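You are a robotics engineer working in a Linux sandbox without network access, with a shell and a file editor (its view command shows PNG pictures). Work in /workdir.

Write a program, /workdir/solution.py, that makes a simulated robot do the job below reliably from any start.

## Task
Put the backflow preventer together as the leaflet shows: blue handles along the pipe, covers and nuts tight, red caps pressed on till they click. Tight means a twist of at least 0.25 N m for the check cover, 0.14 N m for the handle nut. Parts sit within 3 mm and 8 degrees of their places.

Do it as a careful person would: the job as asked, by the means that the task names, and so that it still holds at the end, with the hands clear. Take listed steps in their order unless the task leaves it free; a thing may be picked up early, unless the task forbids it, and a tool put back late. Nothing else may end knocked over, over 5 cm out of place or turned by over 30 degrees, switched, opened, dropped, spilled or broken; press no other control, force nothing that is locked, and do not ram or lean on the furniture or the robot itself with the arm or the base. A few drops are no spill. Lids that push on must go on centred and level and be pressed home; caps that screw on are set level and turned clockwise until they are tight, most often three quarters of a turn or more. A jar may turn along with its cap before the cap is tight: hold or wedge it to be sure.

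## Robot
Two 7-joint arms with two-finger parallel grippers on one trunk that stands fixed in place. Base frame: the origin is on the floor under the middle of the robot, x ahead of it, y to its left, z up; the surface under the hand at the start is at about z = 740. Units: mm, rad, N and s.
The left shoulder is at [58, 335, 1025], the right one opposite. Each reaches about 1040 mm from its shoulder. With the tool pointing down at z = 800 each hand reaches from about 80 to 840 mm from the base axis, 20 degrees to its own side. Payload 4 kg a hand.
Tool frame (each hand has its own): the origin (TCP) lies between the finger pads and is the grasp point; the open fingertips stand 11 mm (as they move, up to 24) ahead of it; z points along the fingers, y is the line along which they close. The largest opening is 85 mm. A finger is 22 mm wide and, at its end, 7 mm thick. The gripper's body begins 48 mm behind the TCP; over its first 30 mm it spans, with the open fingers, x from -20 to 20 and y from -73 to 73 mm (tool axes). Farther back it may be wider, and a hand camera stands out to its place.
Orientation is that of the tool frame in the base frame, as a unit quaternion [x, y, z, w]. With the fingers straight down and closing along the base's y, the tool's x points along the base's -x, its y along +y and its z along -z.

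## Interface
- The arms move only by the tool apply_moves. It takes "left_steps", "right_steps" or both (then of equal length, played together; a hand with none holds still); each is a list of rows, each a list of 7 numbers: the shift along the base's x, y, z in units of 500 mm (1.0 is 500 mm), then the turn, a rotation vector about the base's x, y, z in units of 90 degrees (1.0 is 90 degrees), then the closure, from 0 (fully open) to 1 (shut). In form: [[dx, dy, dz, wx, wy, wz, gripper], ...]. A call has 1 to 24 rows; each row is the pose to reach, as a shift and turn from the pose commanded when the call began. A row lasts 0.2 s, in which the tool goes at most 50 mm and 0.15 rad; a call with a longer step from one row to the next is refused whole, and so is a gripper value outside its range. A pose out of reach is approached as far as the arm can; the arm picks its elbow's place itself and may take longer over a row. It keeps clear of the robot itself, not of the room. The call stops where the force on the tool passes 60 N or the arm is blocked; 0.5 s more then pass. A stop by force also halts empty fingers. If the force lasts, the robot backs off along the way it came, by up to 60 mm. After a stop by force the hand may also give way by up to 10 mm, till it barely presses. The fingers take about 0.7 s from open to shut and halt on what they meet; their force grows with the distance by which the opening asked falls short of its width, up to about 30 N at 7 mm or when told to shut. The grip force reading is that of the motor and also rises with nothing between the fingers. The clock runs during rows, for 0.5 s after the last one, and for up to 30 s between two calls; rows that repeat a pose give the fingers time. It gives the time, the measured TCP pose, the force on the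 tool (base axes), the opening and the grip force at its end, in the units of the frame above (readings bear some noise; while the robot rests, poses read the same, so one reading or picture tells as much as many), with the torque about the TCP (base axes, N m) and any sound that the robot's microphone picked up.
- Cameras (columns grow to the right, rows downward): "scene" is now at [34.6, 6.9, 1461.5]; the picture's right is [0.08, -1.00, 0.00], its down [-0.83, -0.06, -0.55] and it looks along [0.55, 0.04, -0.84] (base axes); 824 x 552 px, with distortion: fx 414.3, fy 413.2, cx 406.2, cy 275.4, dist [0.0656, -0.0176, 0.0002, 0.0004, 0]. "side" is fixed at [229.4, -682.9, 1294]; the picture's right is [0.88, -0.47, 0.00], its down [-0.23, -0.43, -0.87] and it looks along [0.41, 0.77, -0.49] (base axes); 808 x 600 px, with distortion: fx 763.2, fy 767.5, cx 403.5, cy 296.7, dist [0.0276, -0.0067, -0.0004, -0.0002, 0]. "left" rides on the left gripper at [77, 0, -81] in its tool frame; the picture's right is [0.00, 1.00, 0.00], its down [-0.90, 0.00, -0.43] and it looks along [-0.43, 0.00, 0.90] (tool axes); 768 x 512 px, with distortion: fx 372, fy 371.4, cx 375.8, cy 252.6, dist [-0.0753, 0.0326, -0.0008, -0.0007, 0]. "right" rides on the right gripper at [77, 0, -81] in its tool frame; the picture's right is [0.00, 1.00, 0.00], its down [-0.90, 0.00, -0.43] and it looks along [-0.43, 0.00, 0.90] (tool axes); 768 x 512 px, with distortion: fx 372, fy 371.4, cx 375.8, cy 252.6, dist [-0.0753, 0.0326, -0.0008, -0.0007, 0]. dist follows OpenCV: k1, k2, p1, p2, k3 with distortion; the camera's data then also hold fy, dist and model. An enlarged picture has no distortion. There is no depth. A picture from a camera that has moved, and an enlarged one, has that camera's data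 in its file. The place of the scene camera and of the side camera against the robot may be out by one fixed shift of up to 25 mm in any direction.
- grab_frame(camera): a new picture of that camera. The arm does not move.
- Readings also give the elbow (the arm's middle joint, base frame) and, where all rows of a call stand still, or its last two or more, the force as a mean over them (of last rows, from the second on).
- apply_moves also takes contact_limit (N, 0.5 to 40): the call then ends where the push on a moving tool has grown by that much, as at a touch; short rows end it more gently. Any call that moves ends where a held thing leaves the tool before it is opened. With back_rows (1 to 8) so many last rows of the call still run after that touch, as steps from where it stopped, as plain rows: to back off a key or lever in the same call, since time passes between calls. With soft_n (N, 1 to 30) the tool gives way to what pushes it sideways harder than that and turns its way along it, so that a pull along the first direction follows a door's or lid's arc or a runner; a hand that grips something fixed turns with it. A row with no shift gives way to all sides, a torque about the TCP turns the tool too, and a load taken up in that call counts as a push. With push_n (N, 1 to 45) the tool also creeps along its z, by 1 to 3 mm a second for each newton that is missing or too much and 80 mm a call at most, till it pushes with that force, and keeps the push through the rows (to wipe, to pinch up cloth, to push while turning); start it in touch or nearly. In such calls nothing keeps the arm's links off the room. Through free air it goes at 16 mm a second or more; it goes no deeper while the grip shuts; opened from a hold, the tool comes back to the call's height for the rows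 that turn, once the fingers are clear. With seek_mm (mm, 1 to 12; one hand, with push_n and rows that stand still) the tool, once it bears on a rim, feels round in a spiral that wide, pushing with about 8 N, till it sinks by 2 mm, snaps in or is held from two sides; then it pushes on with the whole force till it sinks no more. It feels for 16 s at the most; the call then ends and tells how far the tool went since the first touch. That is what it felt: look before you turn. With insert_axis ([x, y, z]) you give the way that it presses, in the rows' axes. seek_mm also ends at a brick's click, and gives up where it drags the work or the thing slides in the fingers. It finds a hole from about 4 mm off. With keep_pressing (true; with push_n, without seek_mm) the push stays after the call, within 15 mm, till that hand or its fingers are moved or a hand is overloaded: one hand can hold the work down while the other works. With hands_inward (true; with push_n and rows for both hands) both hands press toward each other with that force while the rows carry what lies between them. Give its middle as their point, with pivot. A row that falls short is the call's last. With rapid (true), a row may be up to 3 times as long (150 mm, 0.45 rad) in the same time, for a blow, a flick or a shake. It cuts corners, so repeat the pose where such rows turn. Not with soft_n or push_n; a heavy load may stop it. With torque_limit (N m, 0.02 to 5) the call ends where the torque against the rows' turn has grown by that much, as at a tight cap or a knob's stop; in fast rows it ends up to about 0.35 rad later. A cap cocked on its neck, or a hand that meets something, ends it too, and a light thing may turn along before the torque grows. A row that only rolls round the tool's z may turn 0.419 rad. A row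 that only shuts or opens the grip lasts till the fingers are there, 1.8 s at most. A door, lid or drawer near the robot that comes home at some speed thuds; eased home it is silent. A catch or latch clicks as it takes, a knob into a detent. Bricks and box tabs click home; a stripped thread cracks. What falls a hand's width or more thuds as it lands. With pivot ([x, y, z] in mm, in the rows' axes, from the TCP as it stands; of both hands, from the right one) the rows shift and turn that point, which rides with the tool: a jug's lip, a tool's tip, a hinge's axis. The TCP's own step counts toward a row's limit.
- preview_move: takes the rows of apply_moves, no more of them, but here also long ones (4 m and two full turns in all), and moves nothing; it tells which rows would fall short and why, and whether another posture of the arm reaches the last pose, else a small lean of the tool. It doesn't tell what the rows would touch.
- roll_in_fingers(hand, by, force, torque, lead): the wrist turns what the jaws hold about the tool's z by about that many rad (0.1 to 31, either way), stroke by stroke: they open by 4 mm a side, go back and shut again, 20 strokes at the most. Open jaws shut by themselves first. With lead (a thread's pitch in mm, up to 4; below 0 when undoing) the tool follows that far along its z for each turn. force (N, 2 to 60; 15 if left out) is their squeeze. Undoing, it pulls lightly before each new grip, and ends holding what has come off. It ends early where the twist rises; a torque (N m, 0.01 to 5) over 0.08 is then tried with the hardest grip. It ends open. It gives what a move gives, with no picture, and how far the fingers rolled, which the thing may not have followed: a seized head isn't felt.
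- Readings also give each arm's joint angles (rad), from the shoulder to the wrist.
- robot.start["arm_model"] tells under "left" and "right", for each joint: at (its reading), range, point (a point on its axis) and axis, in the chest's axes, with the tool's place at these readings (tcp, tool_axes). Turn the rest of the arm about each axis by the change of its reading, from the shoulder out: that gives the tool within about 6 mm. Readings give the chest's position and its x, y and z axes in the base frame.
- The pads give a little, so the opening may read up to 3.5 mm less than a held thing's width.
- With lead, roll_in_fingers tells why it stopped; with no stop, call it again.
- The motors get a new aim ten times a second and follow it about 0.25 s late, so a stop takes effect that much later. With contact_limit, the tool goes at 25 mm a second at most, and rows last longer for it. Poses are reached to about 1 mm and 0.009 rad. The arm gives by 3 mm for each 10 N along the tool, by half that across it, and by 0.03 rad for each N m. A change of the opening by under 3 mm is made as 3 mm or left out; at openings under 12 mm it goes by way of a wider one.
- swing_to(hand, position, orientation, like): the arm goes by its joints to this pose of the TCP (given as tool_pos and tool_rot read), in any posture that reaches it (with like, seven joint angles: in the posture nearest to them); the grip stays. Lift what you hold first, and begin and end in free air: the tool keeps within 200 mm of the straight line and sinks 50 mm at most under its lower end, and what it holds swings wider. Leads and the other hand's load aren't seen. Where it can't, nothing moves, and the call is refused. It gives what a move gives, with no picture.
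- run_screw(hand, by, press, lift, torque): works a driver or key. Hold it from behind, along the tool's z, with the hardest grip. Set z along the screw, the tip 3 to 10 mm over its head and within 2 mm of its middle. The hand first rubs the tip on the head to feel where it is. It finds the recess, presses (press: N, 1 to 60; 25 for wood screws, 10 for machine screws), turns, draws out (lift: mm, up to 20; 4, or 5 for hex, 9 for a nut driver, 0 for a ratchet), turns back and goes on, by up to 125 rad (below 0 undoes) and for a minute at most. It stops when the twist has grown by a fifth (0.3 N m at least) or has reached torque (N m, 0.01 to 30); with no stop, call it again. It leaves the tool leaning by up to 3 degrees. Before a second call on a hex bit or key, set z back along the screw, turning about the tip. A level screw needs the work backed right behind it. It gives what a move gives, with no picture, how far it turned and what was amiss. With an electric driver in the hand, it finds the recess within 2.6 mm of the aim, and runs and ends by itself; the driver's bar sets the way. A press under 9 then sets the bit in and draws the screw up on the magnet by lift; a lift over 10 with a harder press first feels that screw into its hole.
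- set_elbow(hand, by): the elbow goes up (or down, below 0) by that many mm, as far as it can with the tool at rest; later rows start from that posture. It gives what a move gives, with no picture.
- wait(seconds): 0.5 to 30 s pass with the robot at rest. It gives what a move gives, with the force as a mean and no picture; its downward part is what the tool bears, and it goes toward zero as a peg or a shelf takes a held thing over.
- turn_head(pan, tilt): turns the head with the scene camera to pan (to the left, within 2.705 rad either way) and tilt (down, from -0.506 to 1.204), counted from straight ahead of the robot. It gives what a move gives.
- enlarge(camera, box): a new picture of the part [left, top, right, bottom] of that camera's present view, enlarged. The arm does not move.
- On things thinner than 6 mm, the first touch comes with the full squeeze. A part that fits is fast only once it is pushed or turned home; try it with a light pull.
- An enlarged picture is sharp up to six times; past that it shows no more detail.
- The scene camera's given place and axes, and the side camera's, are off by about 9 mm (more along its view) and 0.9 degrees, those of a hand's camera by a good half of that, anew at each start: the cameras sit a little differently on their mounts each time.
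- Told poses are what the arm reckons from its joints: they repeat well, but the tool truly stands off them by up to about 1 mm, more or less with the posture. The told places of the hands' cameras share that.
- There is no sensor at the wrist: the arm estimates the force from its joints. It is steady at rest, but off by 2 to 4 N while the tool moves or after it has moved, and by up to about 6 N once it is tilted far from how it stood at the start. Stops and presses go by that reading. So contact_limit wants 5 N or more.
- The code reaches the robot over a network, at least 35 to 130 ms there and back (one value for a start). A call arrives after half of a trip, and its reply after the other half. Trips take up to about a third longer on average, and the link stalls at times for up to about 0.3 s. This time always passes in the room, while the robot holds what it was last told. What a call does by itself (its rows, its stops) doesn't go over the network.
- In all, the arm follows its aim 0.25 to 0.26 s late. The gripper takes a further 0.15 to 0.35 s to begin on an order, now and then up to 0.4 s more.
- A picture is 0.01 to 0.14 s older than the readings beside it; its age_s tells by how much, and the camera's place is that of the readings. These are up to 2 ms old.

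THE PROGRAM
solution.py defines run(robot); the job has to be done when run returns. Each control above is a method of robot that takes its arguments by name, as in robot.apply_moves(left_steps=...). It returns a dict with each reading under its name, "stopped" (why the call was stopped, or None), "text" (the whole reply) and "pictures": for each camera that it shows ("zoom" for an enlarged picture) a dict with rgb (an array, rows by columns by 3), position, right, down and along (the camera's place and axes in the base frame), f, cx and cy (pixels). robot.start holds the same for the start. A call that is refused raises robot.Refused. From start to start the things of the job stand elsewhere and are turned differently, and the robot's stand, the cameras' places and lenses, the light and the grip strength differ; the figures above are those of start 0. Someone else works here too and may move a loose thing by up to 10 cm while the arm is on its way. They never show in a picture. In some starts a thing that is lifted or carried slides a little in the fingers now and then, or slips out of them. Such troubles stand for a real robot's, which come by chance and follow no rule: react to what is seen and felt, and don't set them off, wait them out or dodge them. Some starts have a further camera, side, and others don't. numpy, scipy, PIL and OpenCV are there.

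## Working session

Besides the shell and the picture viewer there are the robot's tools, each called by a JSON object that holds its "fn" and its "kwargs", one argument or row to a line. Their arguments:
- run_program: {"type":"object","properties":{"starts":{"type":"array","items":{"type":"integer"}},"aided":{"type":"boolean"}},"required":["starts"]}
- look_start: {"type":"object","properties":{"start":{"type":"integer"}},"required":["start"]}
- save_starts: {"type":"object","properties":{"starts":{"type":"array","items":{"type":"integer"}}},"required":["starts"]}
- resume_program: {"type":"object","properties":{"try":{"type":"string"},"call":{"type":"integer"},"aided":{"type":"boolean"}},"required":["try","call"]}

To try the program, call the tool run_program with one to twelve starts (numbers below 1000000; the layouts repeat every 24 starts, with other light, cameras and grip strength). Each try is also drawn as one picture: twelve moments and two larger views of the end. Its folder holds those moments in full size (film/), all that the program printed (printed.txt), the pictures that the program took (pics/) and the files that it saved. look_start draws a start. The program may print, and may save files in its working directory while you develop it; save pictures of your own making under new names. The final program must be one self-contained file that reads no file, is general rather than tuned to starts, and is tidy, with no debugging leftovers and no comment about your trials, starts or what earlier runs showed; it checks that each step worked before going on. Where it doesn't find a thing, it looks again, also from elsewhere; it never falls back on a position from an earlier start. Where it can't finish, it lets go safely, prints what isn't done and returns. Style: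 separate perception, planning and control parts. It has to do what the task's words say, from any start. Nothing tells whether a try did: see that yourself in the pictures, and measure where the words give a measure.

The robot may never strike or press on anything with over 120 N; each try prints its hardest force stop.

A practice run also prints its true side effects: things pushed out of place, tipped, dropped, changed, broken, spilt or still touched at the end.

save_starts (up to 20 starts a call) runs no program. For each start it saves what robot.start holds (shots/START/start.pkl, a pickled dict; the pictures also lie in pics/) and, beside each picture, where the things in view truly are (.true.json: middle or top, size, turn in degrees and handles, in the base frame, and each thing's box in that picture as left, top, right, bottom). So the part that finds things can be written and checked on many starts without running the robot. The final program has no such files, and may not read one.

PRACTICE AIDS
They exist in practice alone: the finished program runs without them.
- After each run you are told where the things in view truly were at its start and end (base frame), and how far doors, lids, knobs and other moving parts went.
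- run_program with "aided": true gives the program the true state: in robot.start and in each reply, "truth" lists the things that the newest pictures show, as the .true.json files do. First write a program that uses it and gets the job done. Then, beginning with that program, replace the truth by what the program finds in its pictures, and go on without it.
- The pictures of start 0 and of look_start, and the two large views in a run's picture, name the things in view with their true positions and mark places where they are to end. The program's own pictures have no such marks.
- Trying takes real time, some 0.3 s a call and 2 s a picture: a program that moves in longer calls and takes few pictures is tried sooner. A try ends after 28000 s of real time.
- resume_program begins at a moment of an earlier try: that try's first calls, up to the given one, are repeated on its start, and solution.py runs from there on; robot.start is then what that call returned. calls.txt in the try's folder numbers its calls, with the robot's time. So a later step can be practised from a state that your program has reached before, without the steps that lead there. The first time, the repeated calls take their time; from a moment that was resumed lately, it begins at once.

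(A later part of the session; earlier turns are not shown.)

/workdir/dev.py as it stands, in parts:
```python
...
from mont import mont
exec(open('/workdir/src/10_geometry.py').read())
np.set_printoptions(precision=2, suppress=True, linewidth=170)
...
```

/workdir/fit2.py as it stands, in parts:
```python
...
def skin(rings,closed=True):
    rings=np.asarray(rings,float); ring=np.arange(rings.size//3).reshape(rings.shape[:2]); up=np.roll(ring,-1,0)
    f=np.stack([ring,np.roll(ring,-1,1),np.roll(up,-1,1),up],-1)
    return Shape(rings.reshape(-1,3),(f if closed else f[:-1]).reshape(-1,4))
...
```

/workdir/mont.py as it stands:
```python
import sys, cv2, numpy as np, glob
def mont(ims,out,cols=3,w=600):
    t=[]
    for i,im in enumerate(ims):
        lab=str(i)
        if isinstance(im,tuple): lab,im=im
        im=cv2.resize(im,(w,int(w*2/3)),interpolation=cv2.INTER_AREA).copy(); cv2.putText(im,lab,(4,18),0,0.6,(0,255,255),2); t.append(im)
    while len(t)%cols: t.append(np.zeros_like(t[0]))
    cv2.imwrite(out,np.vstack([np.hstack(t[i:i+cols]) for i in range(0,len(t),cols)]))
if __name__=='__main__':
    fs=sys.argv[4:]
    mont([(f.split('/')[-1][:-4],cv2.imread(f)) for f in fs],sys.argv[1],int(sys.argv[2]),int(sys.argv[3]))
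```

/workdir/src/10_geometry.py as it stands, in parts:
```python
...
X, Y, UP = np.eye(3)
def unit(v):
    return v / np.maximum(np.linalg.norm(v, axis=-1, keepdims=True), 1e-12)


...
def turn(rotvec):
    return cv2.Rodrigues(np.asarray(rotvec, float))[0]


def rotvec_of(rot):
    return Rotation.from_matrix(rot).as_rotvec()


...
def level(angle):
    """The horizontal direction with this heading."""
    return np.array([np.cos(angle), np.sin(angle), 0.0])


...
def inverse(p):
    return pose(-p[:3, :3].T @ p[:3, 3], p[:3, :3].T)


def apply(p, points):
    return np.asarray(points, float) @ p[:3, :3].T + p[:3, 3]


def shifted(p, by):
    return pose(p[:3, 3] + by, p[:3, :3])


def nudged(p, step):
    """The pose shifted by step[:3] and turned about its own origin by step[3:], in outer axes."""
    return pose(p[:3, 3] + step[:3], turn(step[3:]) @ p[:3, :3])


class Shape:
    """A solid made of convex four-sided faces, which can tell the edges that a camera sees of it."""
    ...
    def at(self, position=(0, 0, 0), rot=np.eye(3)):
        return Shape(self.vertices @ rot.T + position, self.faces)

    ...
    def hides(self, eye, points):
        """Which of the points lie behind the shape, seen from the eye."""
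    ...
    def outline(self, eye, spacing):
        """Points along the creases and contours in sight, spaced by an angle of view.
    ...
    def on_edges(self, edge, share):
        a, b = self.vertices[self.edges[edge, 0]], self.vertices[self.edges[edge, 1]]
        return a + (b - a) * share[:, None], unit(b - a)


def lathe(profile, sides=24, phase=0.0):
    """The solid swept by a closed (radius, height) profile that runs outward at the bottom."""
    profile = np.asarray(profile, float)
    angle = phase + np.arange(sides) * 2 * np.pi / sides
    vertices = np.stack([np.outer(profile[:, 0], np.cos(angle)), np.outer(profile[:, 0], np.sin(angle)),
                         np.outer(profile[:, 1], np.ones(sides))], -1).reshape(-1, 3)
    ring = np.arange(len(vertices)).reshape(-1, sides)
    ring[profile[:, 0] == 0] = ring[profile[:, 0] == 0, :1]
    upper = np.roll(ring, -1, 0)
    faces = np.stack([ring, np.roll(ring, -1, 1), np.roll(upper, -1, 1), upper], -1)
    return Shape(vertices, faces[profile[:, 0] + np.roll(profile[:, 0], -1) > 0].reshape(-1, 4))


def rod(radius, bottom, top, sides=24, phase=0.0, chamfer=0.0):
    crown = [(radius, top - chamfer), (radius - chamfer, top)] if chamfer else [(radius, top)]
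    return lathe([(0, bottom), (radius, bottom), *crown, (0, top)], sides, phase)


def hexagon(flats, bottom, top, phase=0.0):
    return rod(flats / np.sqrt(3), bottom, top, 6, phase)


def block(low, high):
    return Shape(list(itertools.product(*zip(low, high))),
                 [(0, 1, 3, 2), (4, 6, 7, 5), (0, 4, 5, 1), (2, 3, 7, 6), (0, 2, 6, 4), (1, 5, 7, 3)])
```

View /workdir/tmp/a.png

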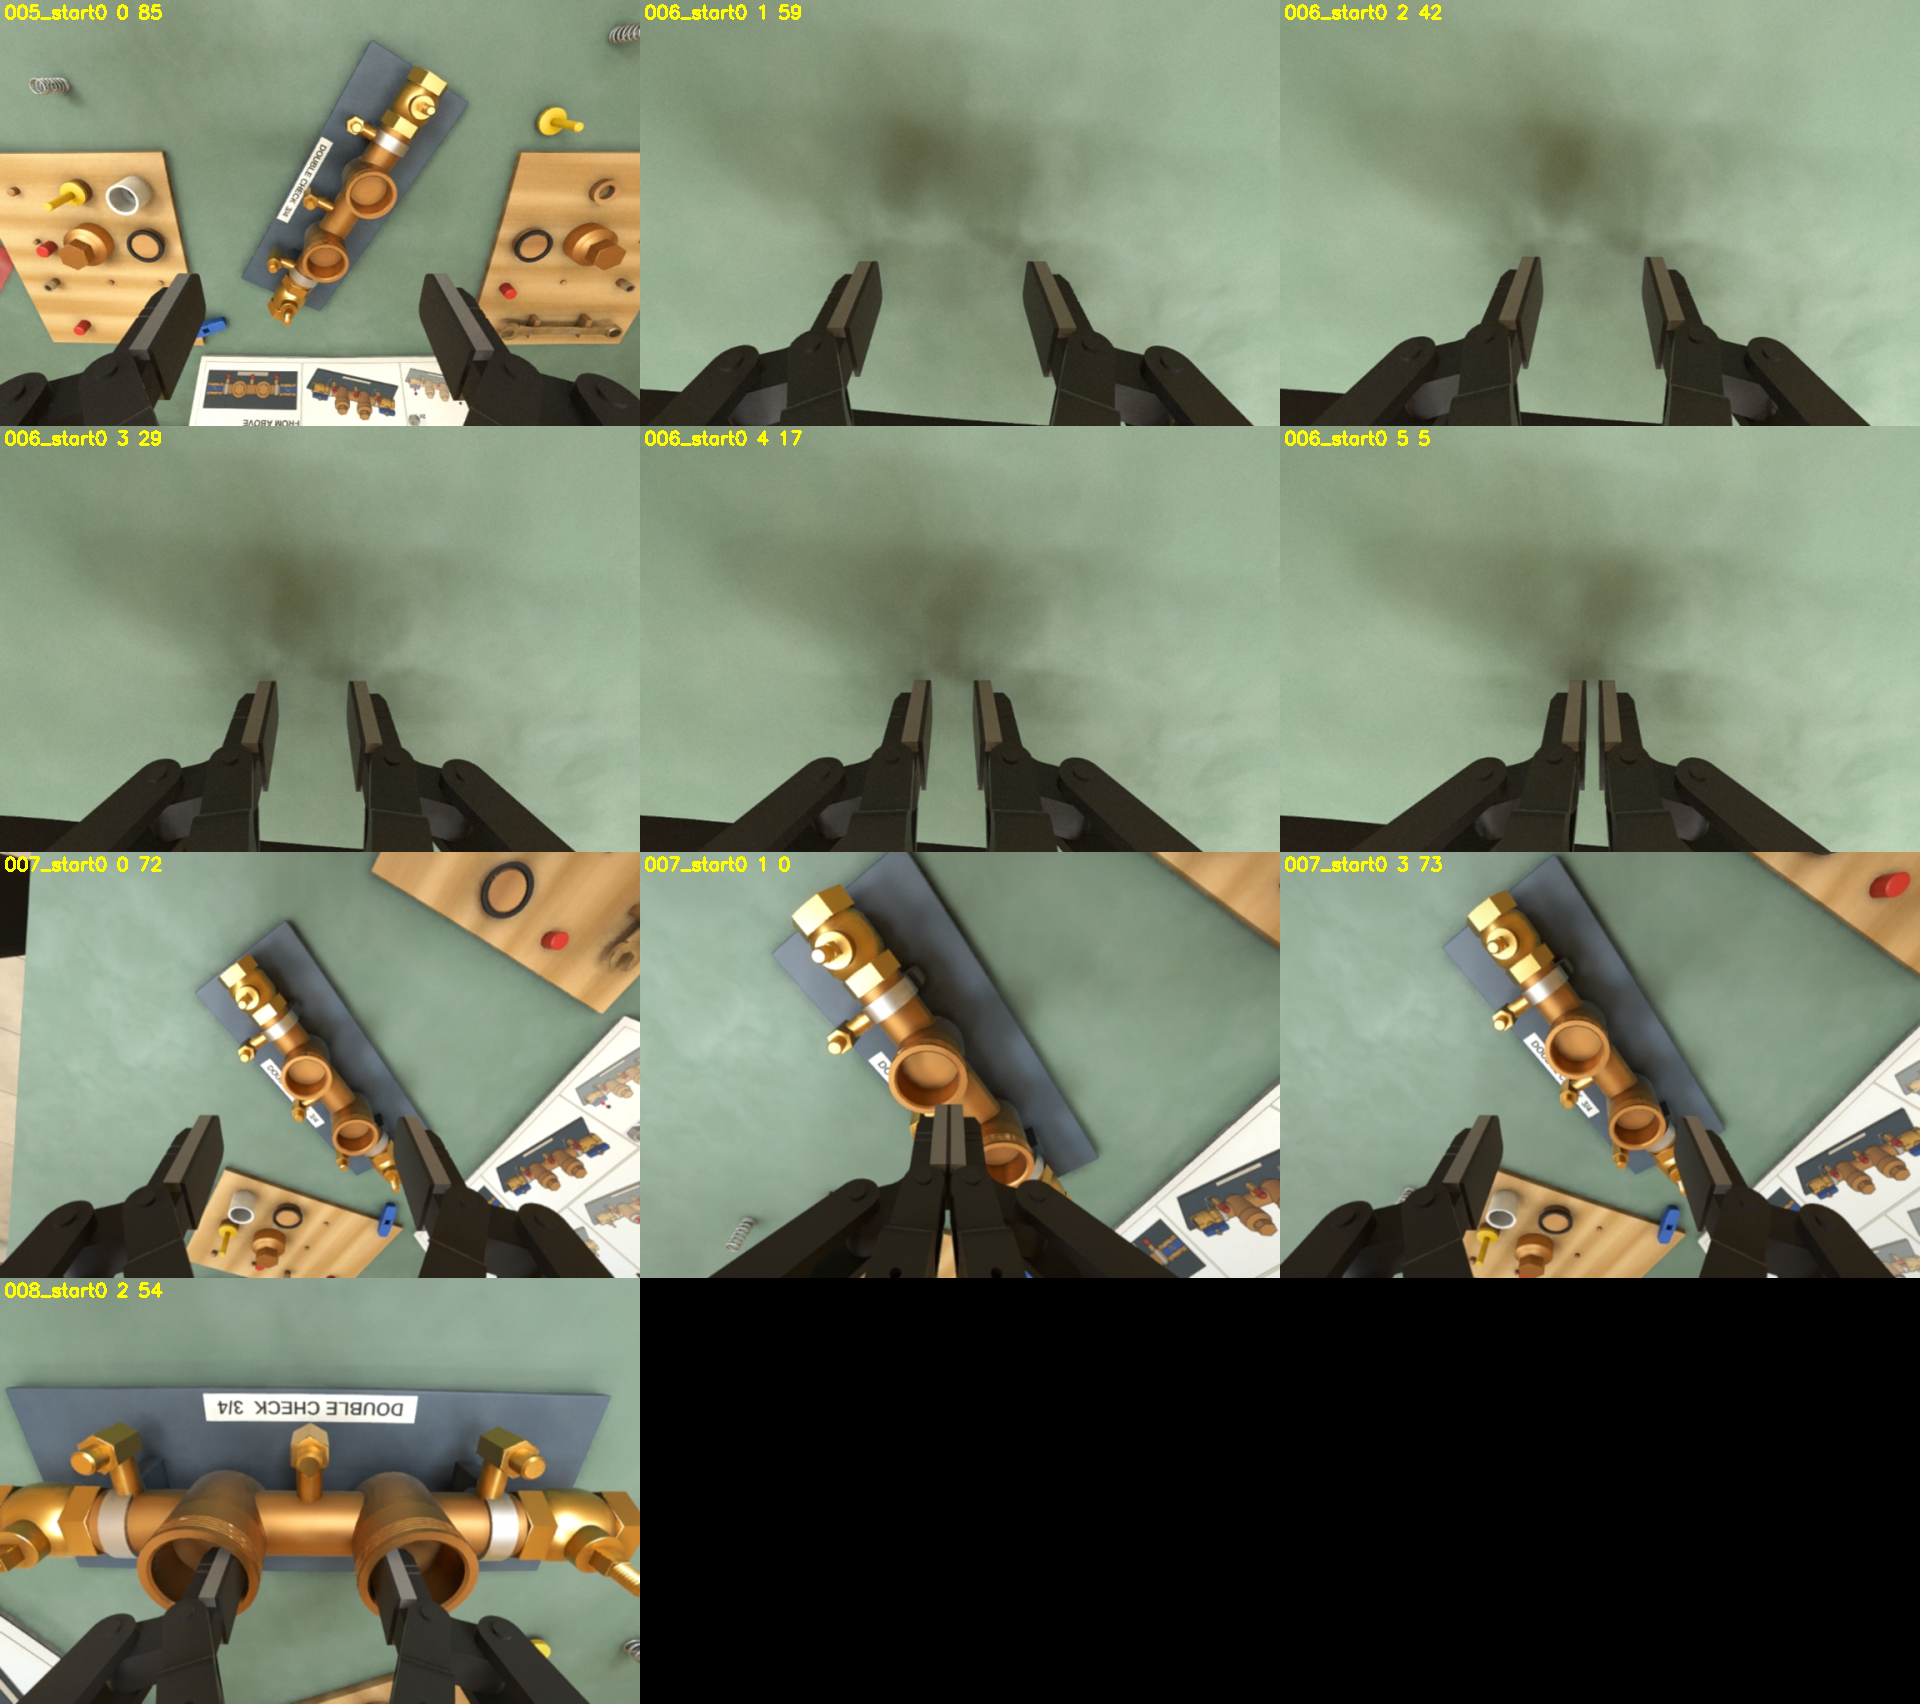

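```bash
cd /workdir && python3 - <<'EOF'
s=open('src/10_geometry.py').read()
old=s[s.index('def lathe('):s.index('def rod(')]
new='''def skin(rings):
    """The solid bounded by a closed series of rings of points. A ring of like points is a pole."""
    rings = np.asarray(rings, float)
    ring = np.arange(rings.size // 3).reshape(rings.shape[:2])
    pole = np.ptp(rings, axis=1).max(1) < 1e-9
    ring[pole] = ring[pole, :1]
    upper = np.roll(ring, -1, 0)
    faces = np.stack([ring, np.roll(ring, -1, 1), np.roll(upper, -1, 1), upper], -1)
    return Shape(rings.reshape(-1, 3), faces[~(pole & np.roll(pole, -1))].reshape(-1, 4))


def circle(radius, height, sides, phase=0.0):
    return [radius * level(phase + 2 * np.pi * k / sides) + height * UP for k in range(sides)]


def lathe(profile, sides=24, phase=0.0):
    """The solid swept by a closed (radius, height) profile that runs outward at the bottom."""
    return skin([circle(radius, height, sides, phase) for radius, height in profile])


'''
s=s.replace(old,new)
s+='''

def slab(corners, half):
    """The solid between x = -half and x = half over four (y, z) corners, given counterclockwise."""
    a, b, c, d = corners
    return Shape([(x, *corner) for x in (-half, half) for corner in (a, d, b, c)], block(-UP, UP).faces)
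'''
open('src/10_geometry.py','w').write(s)
EOF
cat > src/20_parts.py <<'EOF'


# ======================================================================================
# The things of the job. A part's frame has its origin under its middle and z along its axis.
# The body's frame has its origin under the plate, x along the pipe and the cocks toward -y.
# ======================================================================================

TABLE, BOARD = 740.0, 749.0
CHAMBERS, STEMS = [(-42, 0), (42, 0)], [(-128, 0), (128, 0)]
COCKS = [(-86, -40), (0, -40), (86, -40)]


def body_shape():
    shape = block((-159.7, -59.4, 0), (159.7, 59.4, 10)) + block((-55, -56.9, 9), (55, -42.8, 10.2))
    shape += rod(16, -110, 110).at((0, 0, 42), turn(Y * np.pi / 2))
    for x, y in CHAMBERS:
        shape += lathe([(0, 21), (16, 21.5), (19.5, 24), (22, 28), (23, 33), (23, 83.1), (19.55, 83.1),
                        (18.35, 81.9), (18.35, 61.1), (0, 61.1)], 40).at((x, y, 0))
    for x, y in STEMS:
        shape += (rod(9.9, 45, 67.8) + rod(5.55, 67, 77.5, 4, np.pi / 4) + rod(4, 77, 89, 16, chamfer=1)).at((x, y, 0))
        valve = hexagon(33, 100.3, 112.7, np.pi / 6) + hexagon(33, 143.3, 155.7, np.pi / 6) + rod(18.55, 82, 94)
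        valve += lathe([(0, 112), (16.2, 112), (18, 118), (19, 124), (19, 132), (18, 138), (16.2, 144), (0, 144)])
        shape += valve.at((0, 0, 42), turn(Y * np.sign(x) * np.pi / 2))
    for x, y in COCKS:
        shape += (hexagon(14.8, 35.3, 56, np.pi / 6) + rod(4.8, 55, 66, 16, chamfer=1)).at((x, y, 0))
        shape += rod(5.9, 5, 38, 12).at((x, 0, 42.1), turn(X * np.pi / 2))
    return shape


def handle_shape():
    def ring(quarter, z):
        half = quarter + [(-x, y) for x, y in quarter[::-1]]
        return [(side * x, side * y, z) for side in (1, -1) for x, y in half]
    rim, hole = [(29, 4.4), (28.4, 6.2), (26.8, 7), (9, 8.9)], [(4.3, 2), (4.3, 4.3), (3, 4.3), (1.5, 4.3)]
    return skin([ring(hole, 0), ring(rim, 0), ring(rim, 11), ring(hole, 11)])


BODY = body_shape()


@dataclass(eq=False)
class Kind:
    name: str
    shape: Shape


CAP = Kind("cap", lathe([(0, 11), (5.1, 11), (5.1, 1), (6.1, 0), (8.4, 0), (8.4, 14.8), (7.1, 16), (0, 16)]))
SEAT = Kind("seat", lathe([(8.9, 0), (17, 0), (18, 1), (18, 30.9), (15.9, 30.9), (14.9, 29.9), (14.9, 4.9),
                           (9.9, 4.9), (8.9, 3.9)], 36))
POPPET = Kind("poppet", lathe([(0, 0), (7, 0), (8.4, 1.5), (8.4, 5), (13.4, 5), (14.4, 6), (14.4, 10.5), (4.5, 10.5),
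                               (4.5, 45.2), (3.3, 46.4), (0, 46.4)], 32))
SPRING = Kind("spring", lathe([(6, 0), (7.7, 0), (7.7, 33), (6, 33)]))
GASKET = Kind("gasket", lathe([(18.3, 0), (22.65, 0), (22.65, 3.5), (18.3, 3.5)], 36))
COVER = Kind("cover", lathe([(0, 18), (23.4, 18), (23.4, 0), (27, 0), (27, 17), (20, 21.5), (13, 25), (0, 25)], 36)
             + hexagon(31.6, 21, 38.3, np.pi / 6))
HANDLE = Kind("handle", handle_shape())
NUT = Kind("nut", lathe([(4.2, 0), (6, 0), (6, 6.49), (4.2, 6.49)]) + hexagon(13.1, 0, 6.5, np.pi / 6))


def fingertip(opening):
    """How far the fingertips stand ahead of the TCP."""
    return float(np.interp(opening, (0, 17, 29, 42, 59, 72, 85), (24.1, 24.3, 23.7, 22.1, 19.1, 15.5, 11.0)))


def fingers_shape(opening):
    """Both fingers with their links in the tool's frame, a little larger than they are."""
    gap, tip = opening / 2, fingertip(opening)
    finger = block((-11.5, gap - 0.4, tip - 38), (11.5, gap + 8, tip + 0.5))
    finger += slab([(gap + 1, tip - 48), (gap + 17, tip - 48), (gap + 14, tip - 1), (gap + 1, tip - 1)], 9)
    finger += slab([(max(gap - 20, 0), -62), (75, -62), (gap + 36, tip - 48), (gap - 1, tip - 37)], 21)
    return finger + finger.at(rot=turn(np.pi * UP))
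EOF
cat > src/30_vision.py <<'EOF'


# ======================================================================================
# Perception: pictures, and fitting shapes to their edges
# ======================================================================================

CAMERA_PITCH = np.radians(25.5)
CAMERA_MOUNT = pose((77, 0, -81), turn(-CAMERA_PITCH * Y) @ turn(np.pi / 2 * UP))
STANCE_ERROR = 0.35


class View:
    """A hand camera's picture without distortion, and where it was taken from."""

    def __init__(self, picture, tool, mount, opening):
        self.focal = np.array([picture["f"], picture.get("fy", picture["f"])], float)
        self.centre = np.array([picture["cx"], picture["cy"]], float)
        self.rgb = np.asarray(picture["rgb"])
        if picture.get("dist") is not None:
            matrix = np.array([[self.focal[0], 0, self.centre[0]], [0, self.focal[1], self.centre[1]], [0, 0, 1]])
            self.rgb = cv2.undistort(self.rgb, matrix, np.array(picture["dist"], float))
        self.size = np.array(self.rgb.shape[1::-1])
        self.tool, self.mount, self.fingers = tool, mount, fingers_shape(opening)
        self.layers = []

    @property
    def pose(self):
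        return self.tool @ self.mount

    def pixels(self, local):
        return local[..., :2] / np.maximum(local[..., 2:], 1.0) * self.focal + self.centre

    def project(self, points):
        return self.pixels(apply(inverse(self.pose), points))

    def rays(self, pixels):
        flat = (np.asarray(pixels, float) - self.centre) / self.focal
        return np.concatenate([flat, np.ones_like(flat[..., :1])], -1) @ self.pose[:3, :3].T

    def on_level(self, pixels, height):
        rays, eye = self.rays(pixels), self.pose[:3, 3]
        return eye + rays * (height - eye[2]) / np.minimum(rays[..., 2:], -1e-3)

    def scale(self, point):
        """Pixels for each mm at this point."""
        return self.focal[0] / max(apply(inverse(self.pose), point)[2], 20.0)

    def shows(self, points):
        """Which of the points are in the picture and not behind the fingers."""
        pixels = self.project(points)
        inside = (pixels > 4).all(1) & (pixels < self.size - 5).all(1)
        return inside & ~self.fingers.hides(self.mount[:3, 3], apply(inverse(self.tool), points))

    def layer(self, depth):
        """The smoothed picture, halved so many times."""
        while len(self.layers) <= depth:
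            self.layers.append(cv2.pyrDown(self.layers[-1]) if self.layers
                               else cv2.GaussianBlur(self.rgb.astype(np.float32), (0, 0), 0.8))
        return self.layers[depth]

    def edges_across(self, pixels, normals, reach):
        """The strongest edges that cross short lines: their offsets in pixels, weights and pixel size."""
        depth = int(np.clip(np.ceil(np.log2(reach / 9)), 0, 3))
        steps = np.arange(-np.ceil(reach / 2 ** depth) - 2, np.ceil(reach / 2 ** depth) + 3)
        line = pixels[:, None] / 2 ** depth + steps[:, None] * normals[:, None]
        profile = 0
        for aside in (-2, 0, 2):
            where = (line + aside * normals[:, None, ::-1] * (1, -1)).astype(np.float32)
            profile += cv2.remap(self.layer(depth), where, None, cv2.INTER_LINEAR, borderMode=cv2.BORDER_REPLICATE) / 3
        slope = np.linalg.norm(profile[:, 2:] - profile[:, :-2], axis=2) / 2
        a, b, c = slope[:, :-2], slope[:, 1:-1], slope[:, 2:]
        strength = np.where((b > a) & (b >= c), b, 0)
        offset = steps[2:-2] + np.clip(0.5 * (a - c) / np.minimum(a - 2 * b + c, -1e-6), -0.5, 0.5)
        best = np.argsort(-strength, 1)[:, :4]
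        strength = np.take_along_axis(strength, best, 1) ** 2
        return np.take_along_axis(offset, best, 1) * 2 ** depth, strength / (strength + 30), 2 ** depth


@dataclass
class Fit:
    pose: np.ndarray
    match: float = 0.0
    mount_error: np.ndarray = None


def edge_evidence(shape, where, view, camera, reach, hiders):
    """For points on the shape's outline: how its shift and turn, and the camera's, move each across
    its edge, and the picture's edges near it. All are in pixels of the layer that was searched."""
    eye, scale = camera[:3, 3], view.scale(where[:3, 3])
    spacing = max(5.0, 0.6 * reach * scale) / view.focal[0]
    local, along = shape.on_edges(*shape.outline(apply(inverse(where), eye), spacing))
    points, along = apply(where, local), along @ where[:3, :3].T
    keep = view.shows(points)
    for other, its_pose in hiders:
        keep &= ~other.hides(apply(inverse(its_pose), eye), apply(inverse(its_pose), points))
    if keep.sum() < 4:
        return None
    points, seen, along = points[keep], apply(inverse(camera), points[keep]), along[keep] @ camera[:3, :3]
    pixels = view.pixels(seen)
    normals = unit(view.pixels(seen + 0.01 * along) - pixels)[:, ::-1] * (1, -1)
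    offsets, weights, size = view.edges_across(pixels, normals, max(reach * scale, 3.0))
    pull = np.c_[normals * view.focal, -(normals * (pixels - view.centre)).sum(1)] / seen[:, 2:] / size
    outer = pull @ camera[:3, :3].T
    return (np.c_[outer, np.cross(points - where[:3, 3], outer)], -np.c_[pull, np.cross(seen, pull)],
            offsets / size, weights)


def fit_shape(shape, guess, views, doubt, reaches, hiders=(), stance=STANCE_ERROR, mount_doubt=None):
    """Moves the shape till its edges lie on the pictures' edges.

    doubt is how far the guess may be out (six standard deviations, or their covariance); reaches are the
    distances at which edges are sought, pass by pass. The tool may stand off each told pose by stance.
    With mount_doubt, the camera's seat on the hand is fitted too."""
    stations = [tuple(view.tool[:3, 3]) for view in views]
    slots = [12 + 3 * list(dict.fromkeys(stations)).index(station) for station in stations]
    spread = np.full(max(slots) + 3, max(stance, 1e-6))
    spread[6:12] = 1e-6 if mount_doubt is None else mount_doubt
    prior = np.diag(spread ** -2.0)
    prior[:6, :6] = np.linalg.inv(doubt if np.ndim(doubt) == 2 else np.diag(np.square(doubt)))
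    state, match = np.zeros(len(spread)), 0.0
    for reach in reaches:
        rows = []
        for view, slot in zip(views, slots):
            camera = shifted(view.pose, state[slot:slot + 3]) @ nudged(np.eye(4), state[6:12])
            evidence = edge_evidence(shape, nudged(guess, state[:6]), view, camera, reach, hiders)
            if evidence:
                slope = np.zeros((len(evidence[0]), len(state)))
                slope[:, :6], slope[:, 6:12], slope[:, slot:slot + 3] = *evidence[:2], -evidence[0][:, :3]
                rows.append((slope, *evidence[2:]))
        if not rows:
            return Fit(guess)
        slope, offsets, weights = map(np.concatenate, zip(*rows))
        step = np.zeros(len(state))
        for width in np.geomspace(max(np.abs(offsets).max() / 2, 1.0), 1.0, 7):
            share = weights * np.exp(-0.5 * ((offsets - (slope @ step)[:, None]) / width) ** 2)
            total = share.sum(1)
            trust = total / (total + 0.15) / (2 * width) ** 2
            step = np.linalg.solve(slope.T @ (slope * trust[:, None]) + prior,
                                   slope.T @ (trust * (share * offsets).sum(1) / (total + 1e-9)) - prior @ state)
        state, match = state + step, float(share.max(1).mean())
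    return Fit(nudged(guess, state[:6]), match, state[6:12])
EOF
cat > dv.py <<'EOF'
"""development helpers (new core)"""
import pickle, sys, glob, json, time, os
os.environ['OPENBLAS_NUM_THREADS']='1'
import numpy as np, cv2
from mont import mont
for f in sorted(glob.glob('/workdir/src/[1-9]*.py')): exec(compile(open(f).read(),f,'exec'))
np.set_printoptions(precision=2, suppress=True, linewidth=170)
def logview(l,mount=CAMERA_MOUNT):
    st,h=l['state'],l['cam']
    return View(l['pic'],pose(st[h+'_tool_pos'],Rotation.from_quat(st[h+'_tool_rot']).as_matrix()),mount,st[h+'_opening'])
def draw(view,items,scale=1,spacing=5,crop=False):
    im=cv2.resize(view.rgb[...,::-1],None,fx=scale,fy=scale,interpolation=cv2.INTER_CUBIC)
    for k,(shape,T) in enumerate(items):
        e,s=shape.outline(apply(inverse(T),view.pose[:3,3]),spacing/view.focal[0]/scale)
        P=apply(T,shape.on_edges(e,s)[0]); P=P[apply(inverse(view.pose),P)[:,2]>5]
        for u in (view.project(P)+.5)*scale-.5:
            if abs(u).max()<5000: cv2.circle(im,tuple(int(round(v*16)) for v in u),10,[(0,255,0),(255,0,255),(0,255,255),(255,255,0)][k%4],-1,cv2.LINE_AA,4)
    if crop:
        c=view.project(apply(items[0][1],items[0][0].vertices))*scale; lo,hi=c.min(0),c.max(0); m=(lo+hi)/2; r=max((hi-lo)[1],(hi-lo)[0]/1.5)*.58*crop
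        im=cv2.warpAffine(im,np.array([[1,0,-m[0]+1.5*r],[0,1,-m[1]+r]])*(150/r),(450,300),flags=cv2.INTER_CUBIC)
    return im
def load(f): return pickle.load(open(f'/workdir/runs/{f}/log.pkl','rb'))
EOF
cat > tmp/t1.py <<'EOF'
from dv import *
o=[]
for f,i in (('005_start0',0),('006_start0',1),('006_start0',3),('006_start0',5)):
    v=logview(load(f)[i],CAMERA_MOUNT@nudged(np.eye(4),np.r_[0.45,-1.18,-2.93,np.radians([.26,-.13,-.11])]))
    o.append(draw(v,[(v.fingers,v.tool)],2)[500:,200:1000] if 0 else draw(v,[(v.fingers,v.tool)],2)[490:1024,:800])
mont(o,'tmp/a.png',2,800)
L=load('005_start0')
ids=[0,1,2,3,5,7,8,9,11,13,15,17,19,21,23,25,27,29,31]
for sub in (ids,ids[::3],ids[1::3],ids[2::3]):
    V=[logview(L[i]) for i in sub]
    t=time.time()
    r=fit_shape(BODY,pose([612,88,740],turn(np.radians(-28)*UP)),V,[5,5,2,.003,.003,.05],[6,3,1.5,.8,.5],mount_doubt=[4,4,4,.01,.01,.01])
    print(time.time()-t,r.pose[:3,3],np.degrees(rotvec_of(r.pose[:3,:3])),r.match,r.mount_error[:3],np.degrees(r.mount_error[3:]))
EOF
PYTHONPATH=. python3 tmp/t1.py
```

```text
Traceback (most recent call last):
  File "/workdir/tmp/t1.py", line 1, in <module>
    from dv import *
  File "/workdir/dv.py", line 4, in <module>
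    import numpy as np, cv2
ModuleNotFoundError: No module named 'cv2'
```

View /workdir/tmp/a.png

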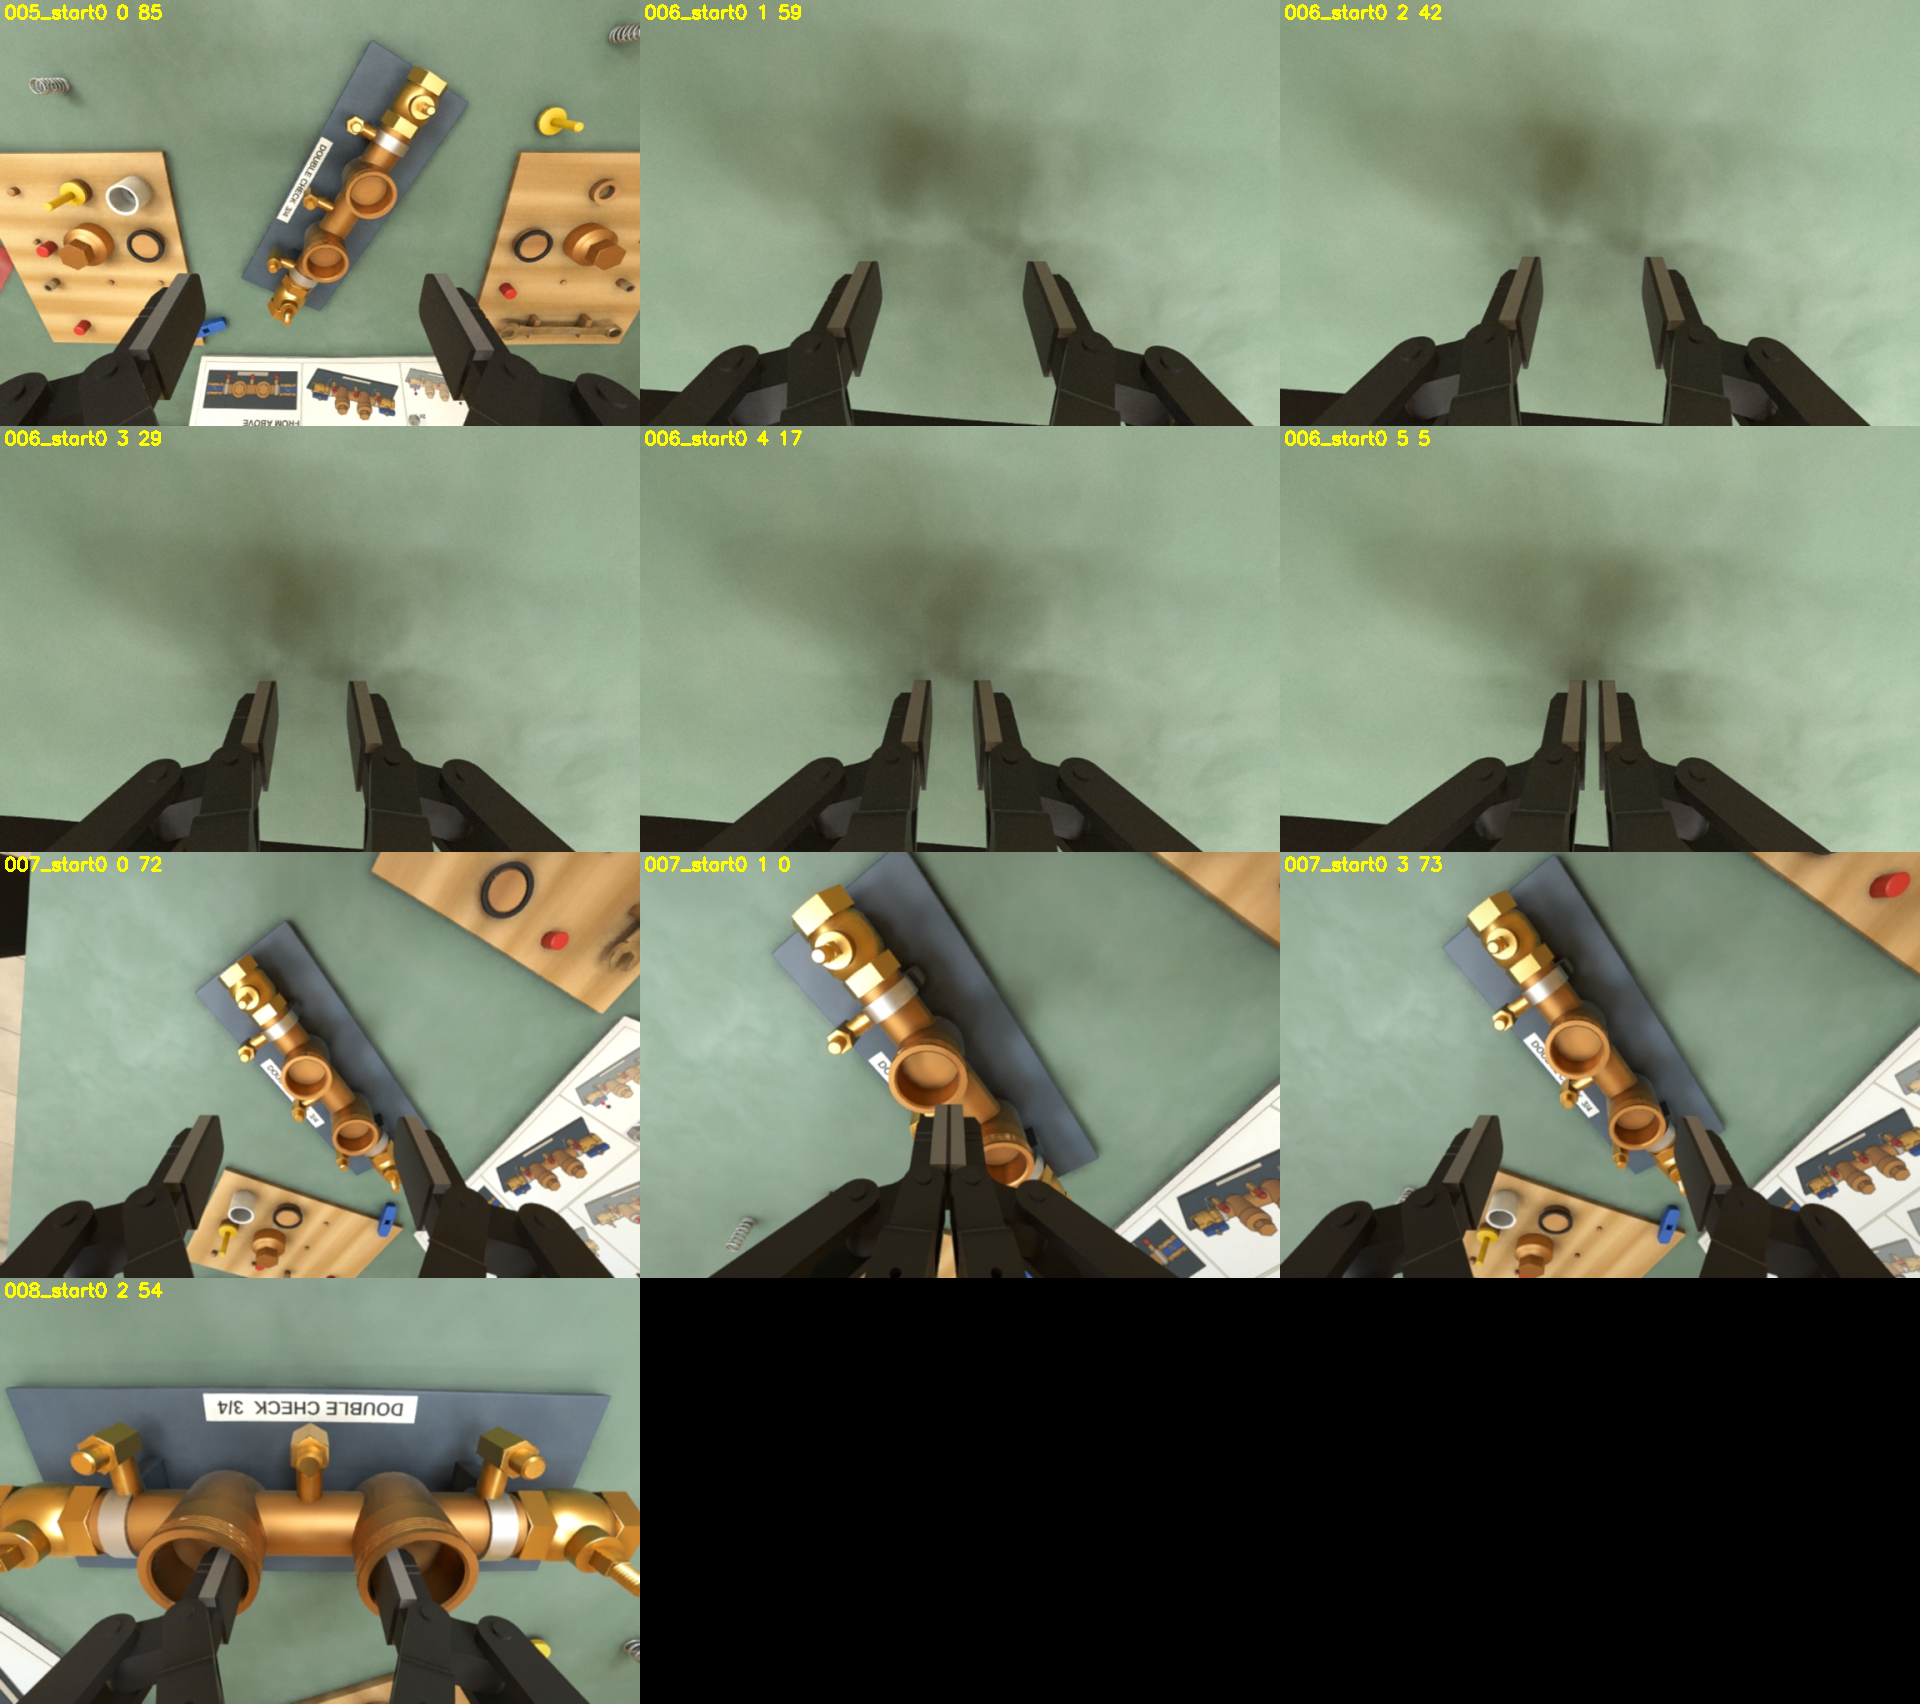

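```bash
cd /workdir && sed -i "s/mont(o,'tmp\/a.png',2,800)/mont(o,'tmp\/a.png',2,600)/" tmp/t1.py && python3 - < tmp/t1.py
```

```text
1.6933331489562988 [610.04  90.32 740.25] [ -0.05  -0.03 -28.51] 0.6884195631384312 [ 0.56 -1.07 -3.17] [ 0.28 -0.18 -0.05]
0.47302794456481934 [609.98  90.21 739.56] [ -0.07  -0.   -28.39] 0.6815812599367093 [ 0.28 -1.28 -2.6 ] [ 0.28 -0.14 -0.15]
0.33782505989074707 [609.95  90.03 740.77] [ -0.04  -0.02 -28.58] 0.6910404342794825 [ 0.4  -0.46 -3.67] [ 0.35 -0.15 -0.02]
0.3943154811859131 [610.31  90.69 739.68] [ -0.    -0.02 -28.61] 0.7035234340202517 [ 1.04 -1.53 -2.53] [ 0.23 -0.28  0.04]
```

View /workdir/tmp/a.png

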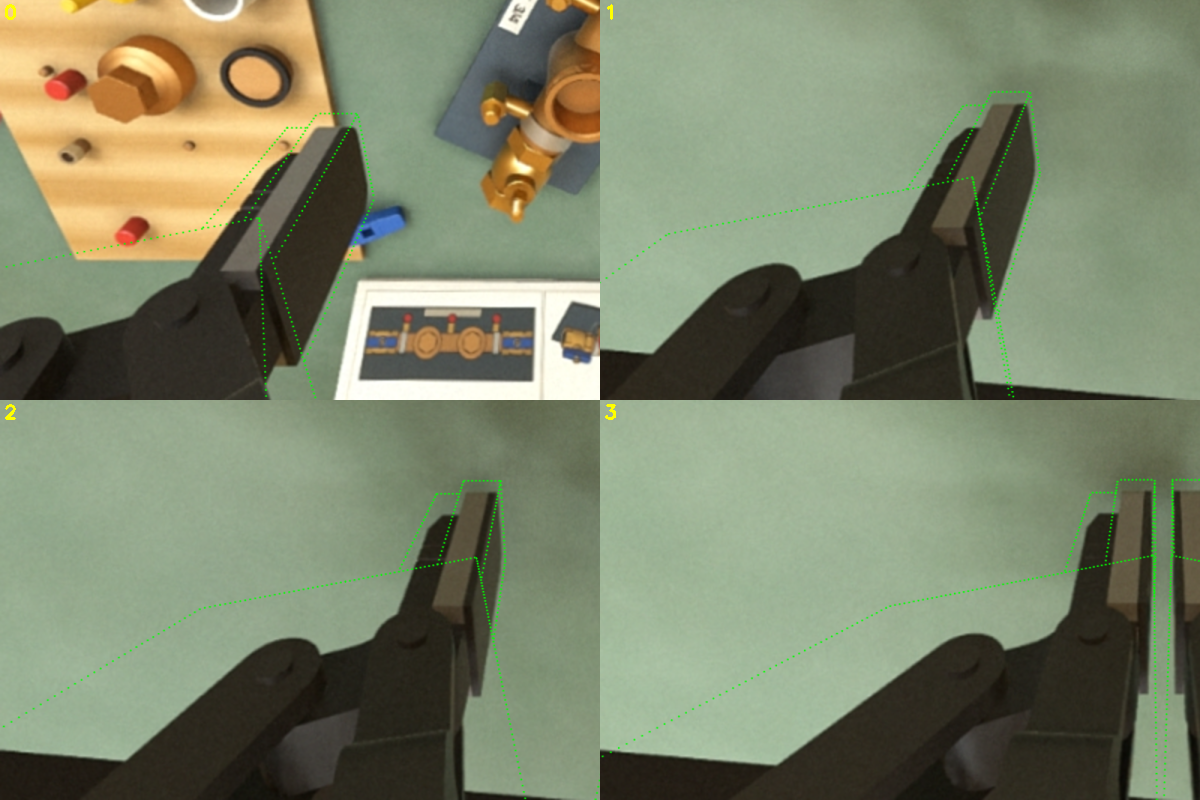

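```bash
cd /workdir && sed -i 's/slab(\[(max(gap - 20, 0), -62), (75, -62), (gap + 36, tip - 48), (gap - 1, tip - 37)\], 21)/slab([(max(gap - 9, 0), -64), (78, -64), (gap + 38, tip - 48), (gap + 1, tip - 41)], 17)/' src/20_parts.py && cat > truth.py <<'EOF'
import json,glob,sys
def things(s):
    th={}
    for f in glob.glob(f'/workdir/shots/{s%24}/pics/*.true.json'):
        for t in json.load(open(f))['things']: th[(t['name'],tuple(t['centre']))]=t
    return list(th.values())
if __name__=='__main__':
    for s in sys.argv[1:]:
        print(s,'; '.join('%s %d,%d,%d y%d%s'%(t['name'].split()[-1][:4],*t['centre'],t['yaw'],' t%d'%t['tilt'] if t['tilt'] else '') for t in sorted(things(int(s)),key=lambda t:(t['centre'][1]>100,t['name']))))
EOF
python3 truth.py 3 9 18 23; python3 -c "
import cv2,pickle
L=pickle.load(open('runs/005_start0/log.pkl','rb'))
import glob
print([f for f in glob.glob('runs/00[34]*/pics/*zoom.png')][:12])"
```

```text
3 cove 665,-175,769 y-90; popp 568,-184,772 y22; seat 595,-100,765 y-90; spri 484,-67,756 y81; gask 665,-100,761 y-90; nut 730,-250,761 y-90; hand 665,-250,755 y-90; prev 615,162,785 y5; cove 669,483,768 y-90; popp 503,499,750 y-103 t105; seat 448,352,755 y137; spri 559,549,765 y46; gask 669,408,761 y-90; nut 734,558,760 y-90; hand 669,558,754 y-90; cap 710,332,748 y86
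9 prev 675,13,785 y173; cove 665,-275,769 y-90; popp 595,-270,776 y-90; seat 596,-165,765 y0; spri 460,-305,756 y-5; gask 665,-200,761 y-90; nut 730,-350,761 y-90; hand 665,-350,755 y-90; cove 662,384,768 y71; popp 570,251,772 y-101; seat 541,361,761 y108 t24; spri 452,334,756 y-172; gask 675,279,761 y-85; nut 726,435,760 y-85; hand 646,486,753 y77 t14; cap 781,253,757 y171
18 prev 558,93,785 y-168; cove 615,-275,769 y-90; popp 545,-270,776 y-90; seat 526,-204,765 y82; spri 487,-267,756 y-133; gask 615,-200,761 y-90; nut 680,-350,761 y-90; hand 615,-350,755 y-90; cove 619,479,767 y123 t18; popp 460,410,763 y-5; seat 493,468,761 y-89 t23; spri 391,295,756 y-50; gask 616,271,761 y-91; nut 682,420,760 y-90; hand 742,495,745 y152; cap 716,300,757 y33
23 cove 615,-175,769 y-90; popp 545,-170,776 y-90; seat 546,-70,765 y-10; spri 575,-271,766 y142; gask 615,-100,761 y-90; nut 680,-250,761 y-90; hand 615,-250,755 y-90; prev 609,132,785 y-145; cove 613,490,768 y30; popp 473,549,763 y-10; seat 506,376,764 y125; spri 578,557,765 y148; gask 615,380,761 y-90; nut 680,530,760 y-90; hand 663,386,754 y-91; cap 711,406,757 y174
['runs/003_start0/pics/004_zoom.png', 'runs/003_start0/pics/008_zoom.png', 'runs/003_start0/pics/005_zoom.png', 'runs/003_start0/pics/007_zoom.png', 'runs/003_start0/pics/009_zoom.png', 'runs/003_start0/pics/001_zoom.png', 'runs/003_start0/pics/006_zoom.png', 'runs/003_start0/pics/010_zoom.png', 'runs/003_start0/pics/003_zoom.png', 'runs/003_start0/pics/002_zoom.png', 'runs/004_start0/pics/027_zoom.png']
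```

```bash
cd /workdir && python3 mont.py tmp/a.png 3 560 runs/003_start0/pics/00[1-6]_zoom.png
```

```text
(no output)
```

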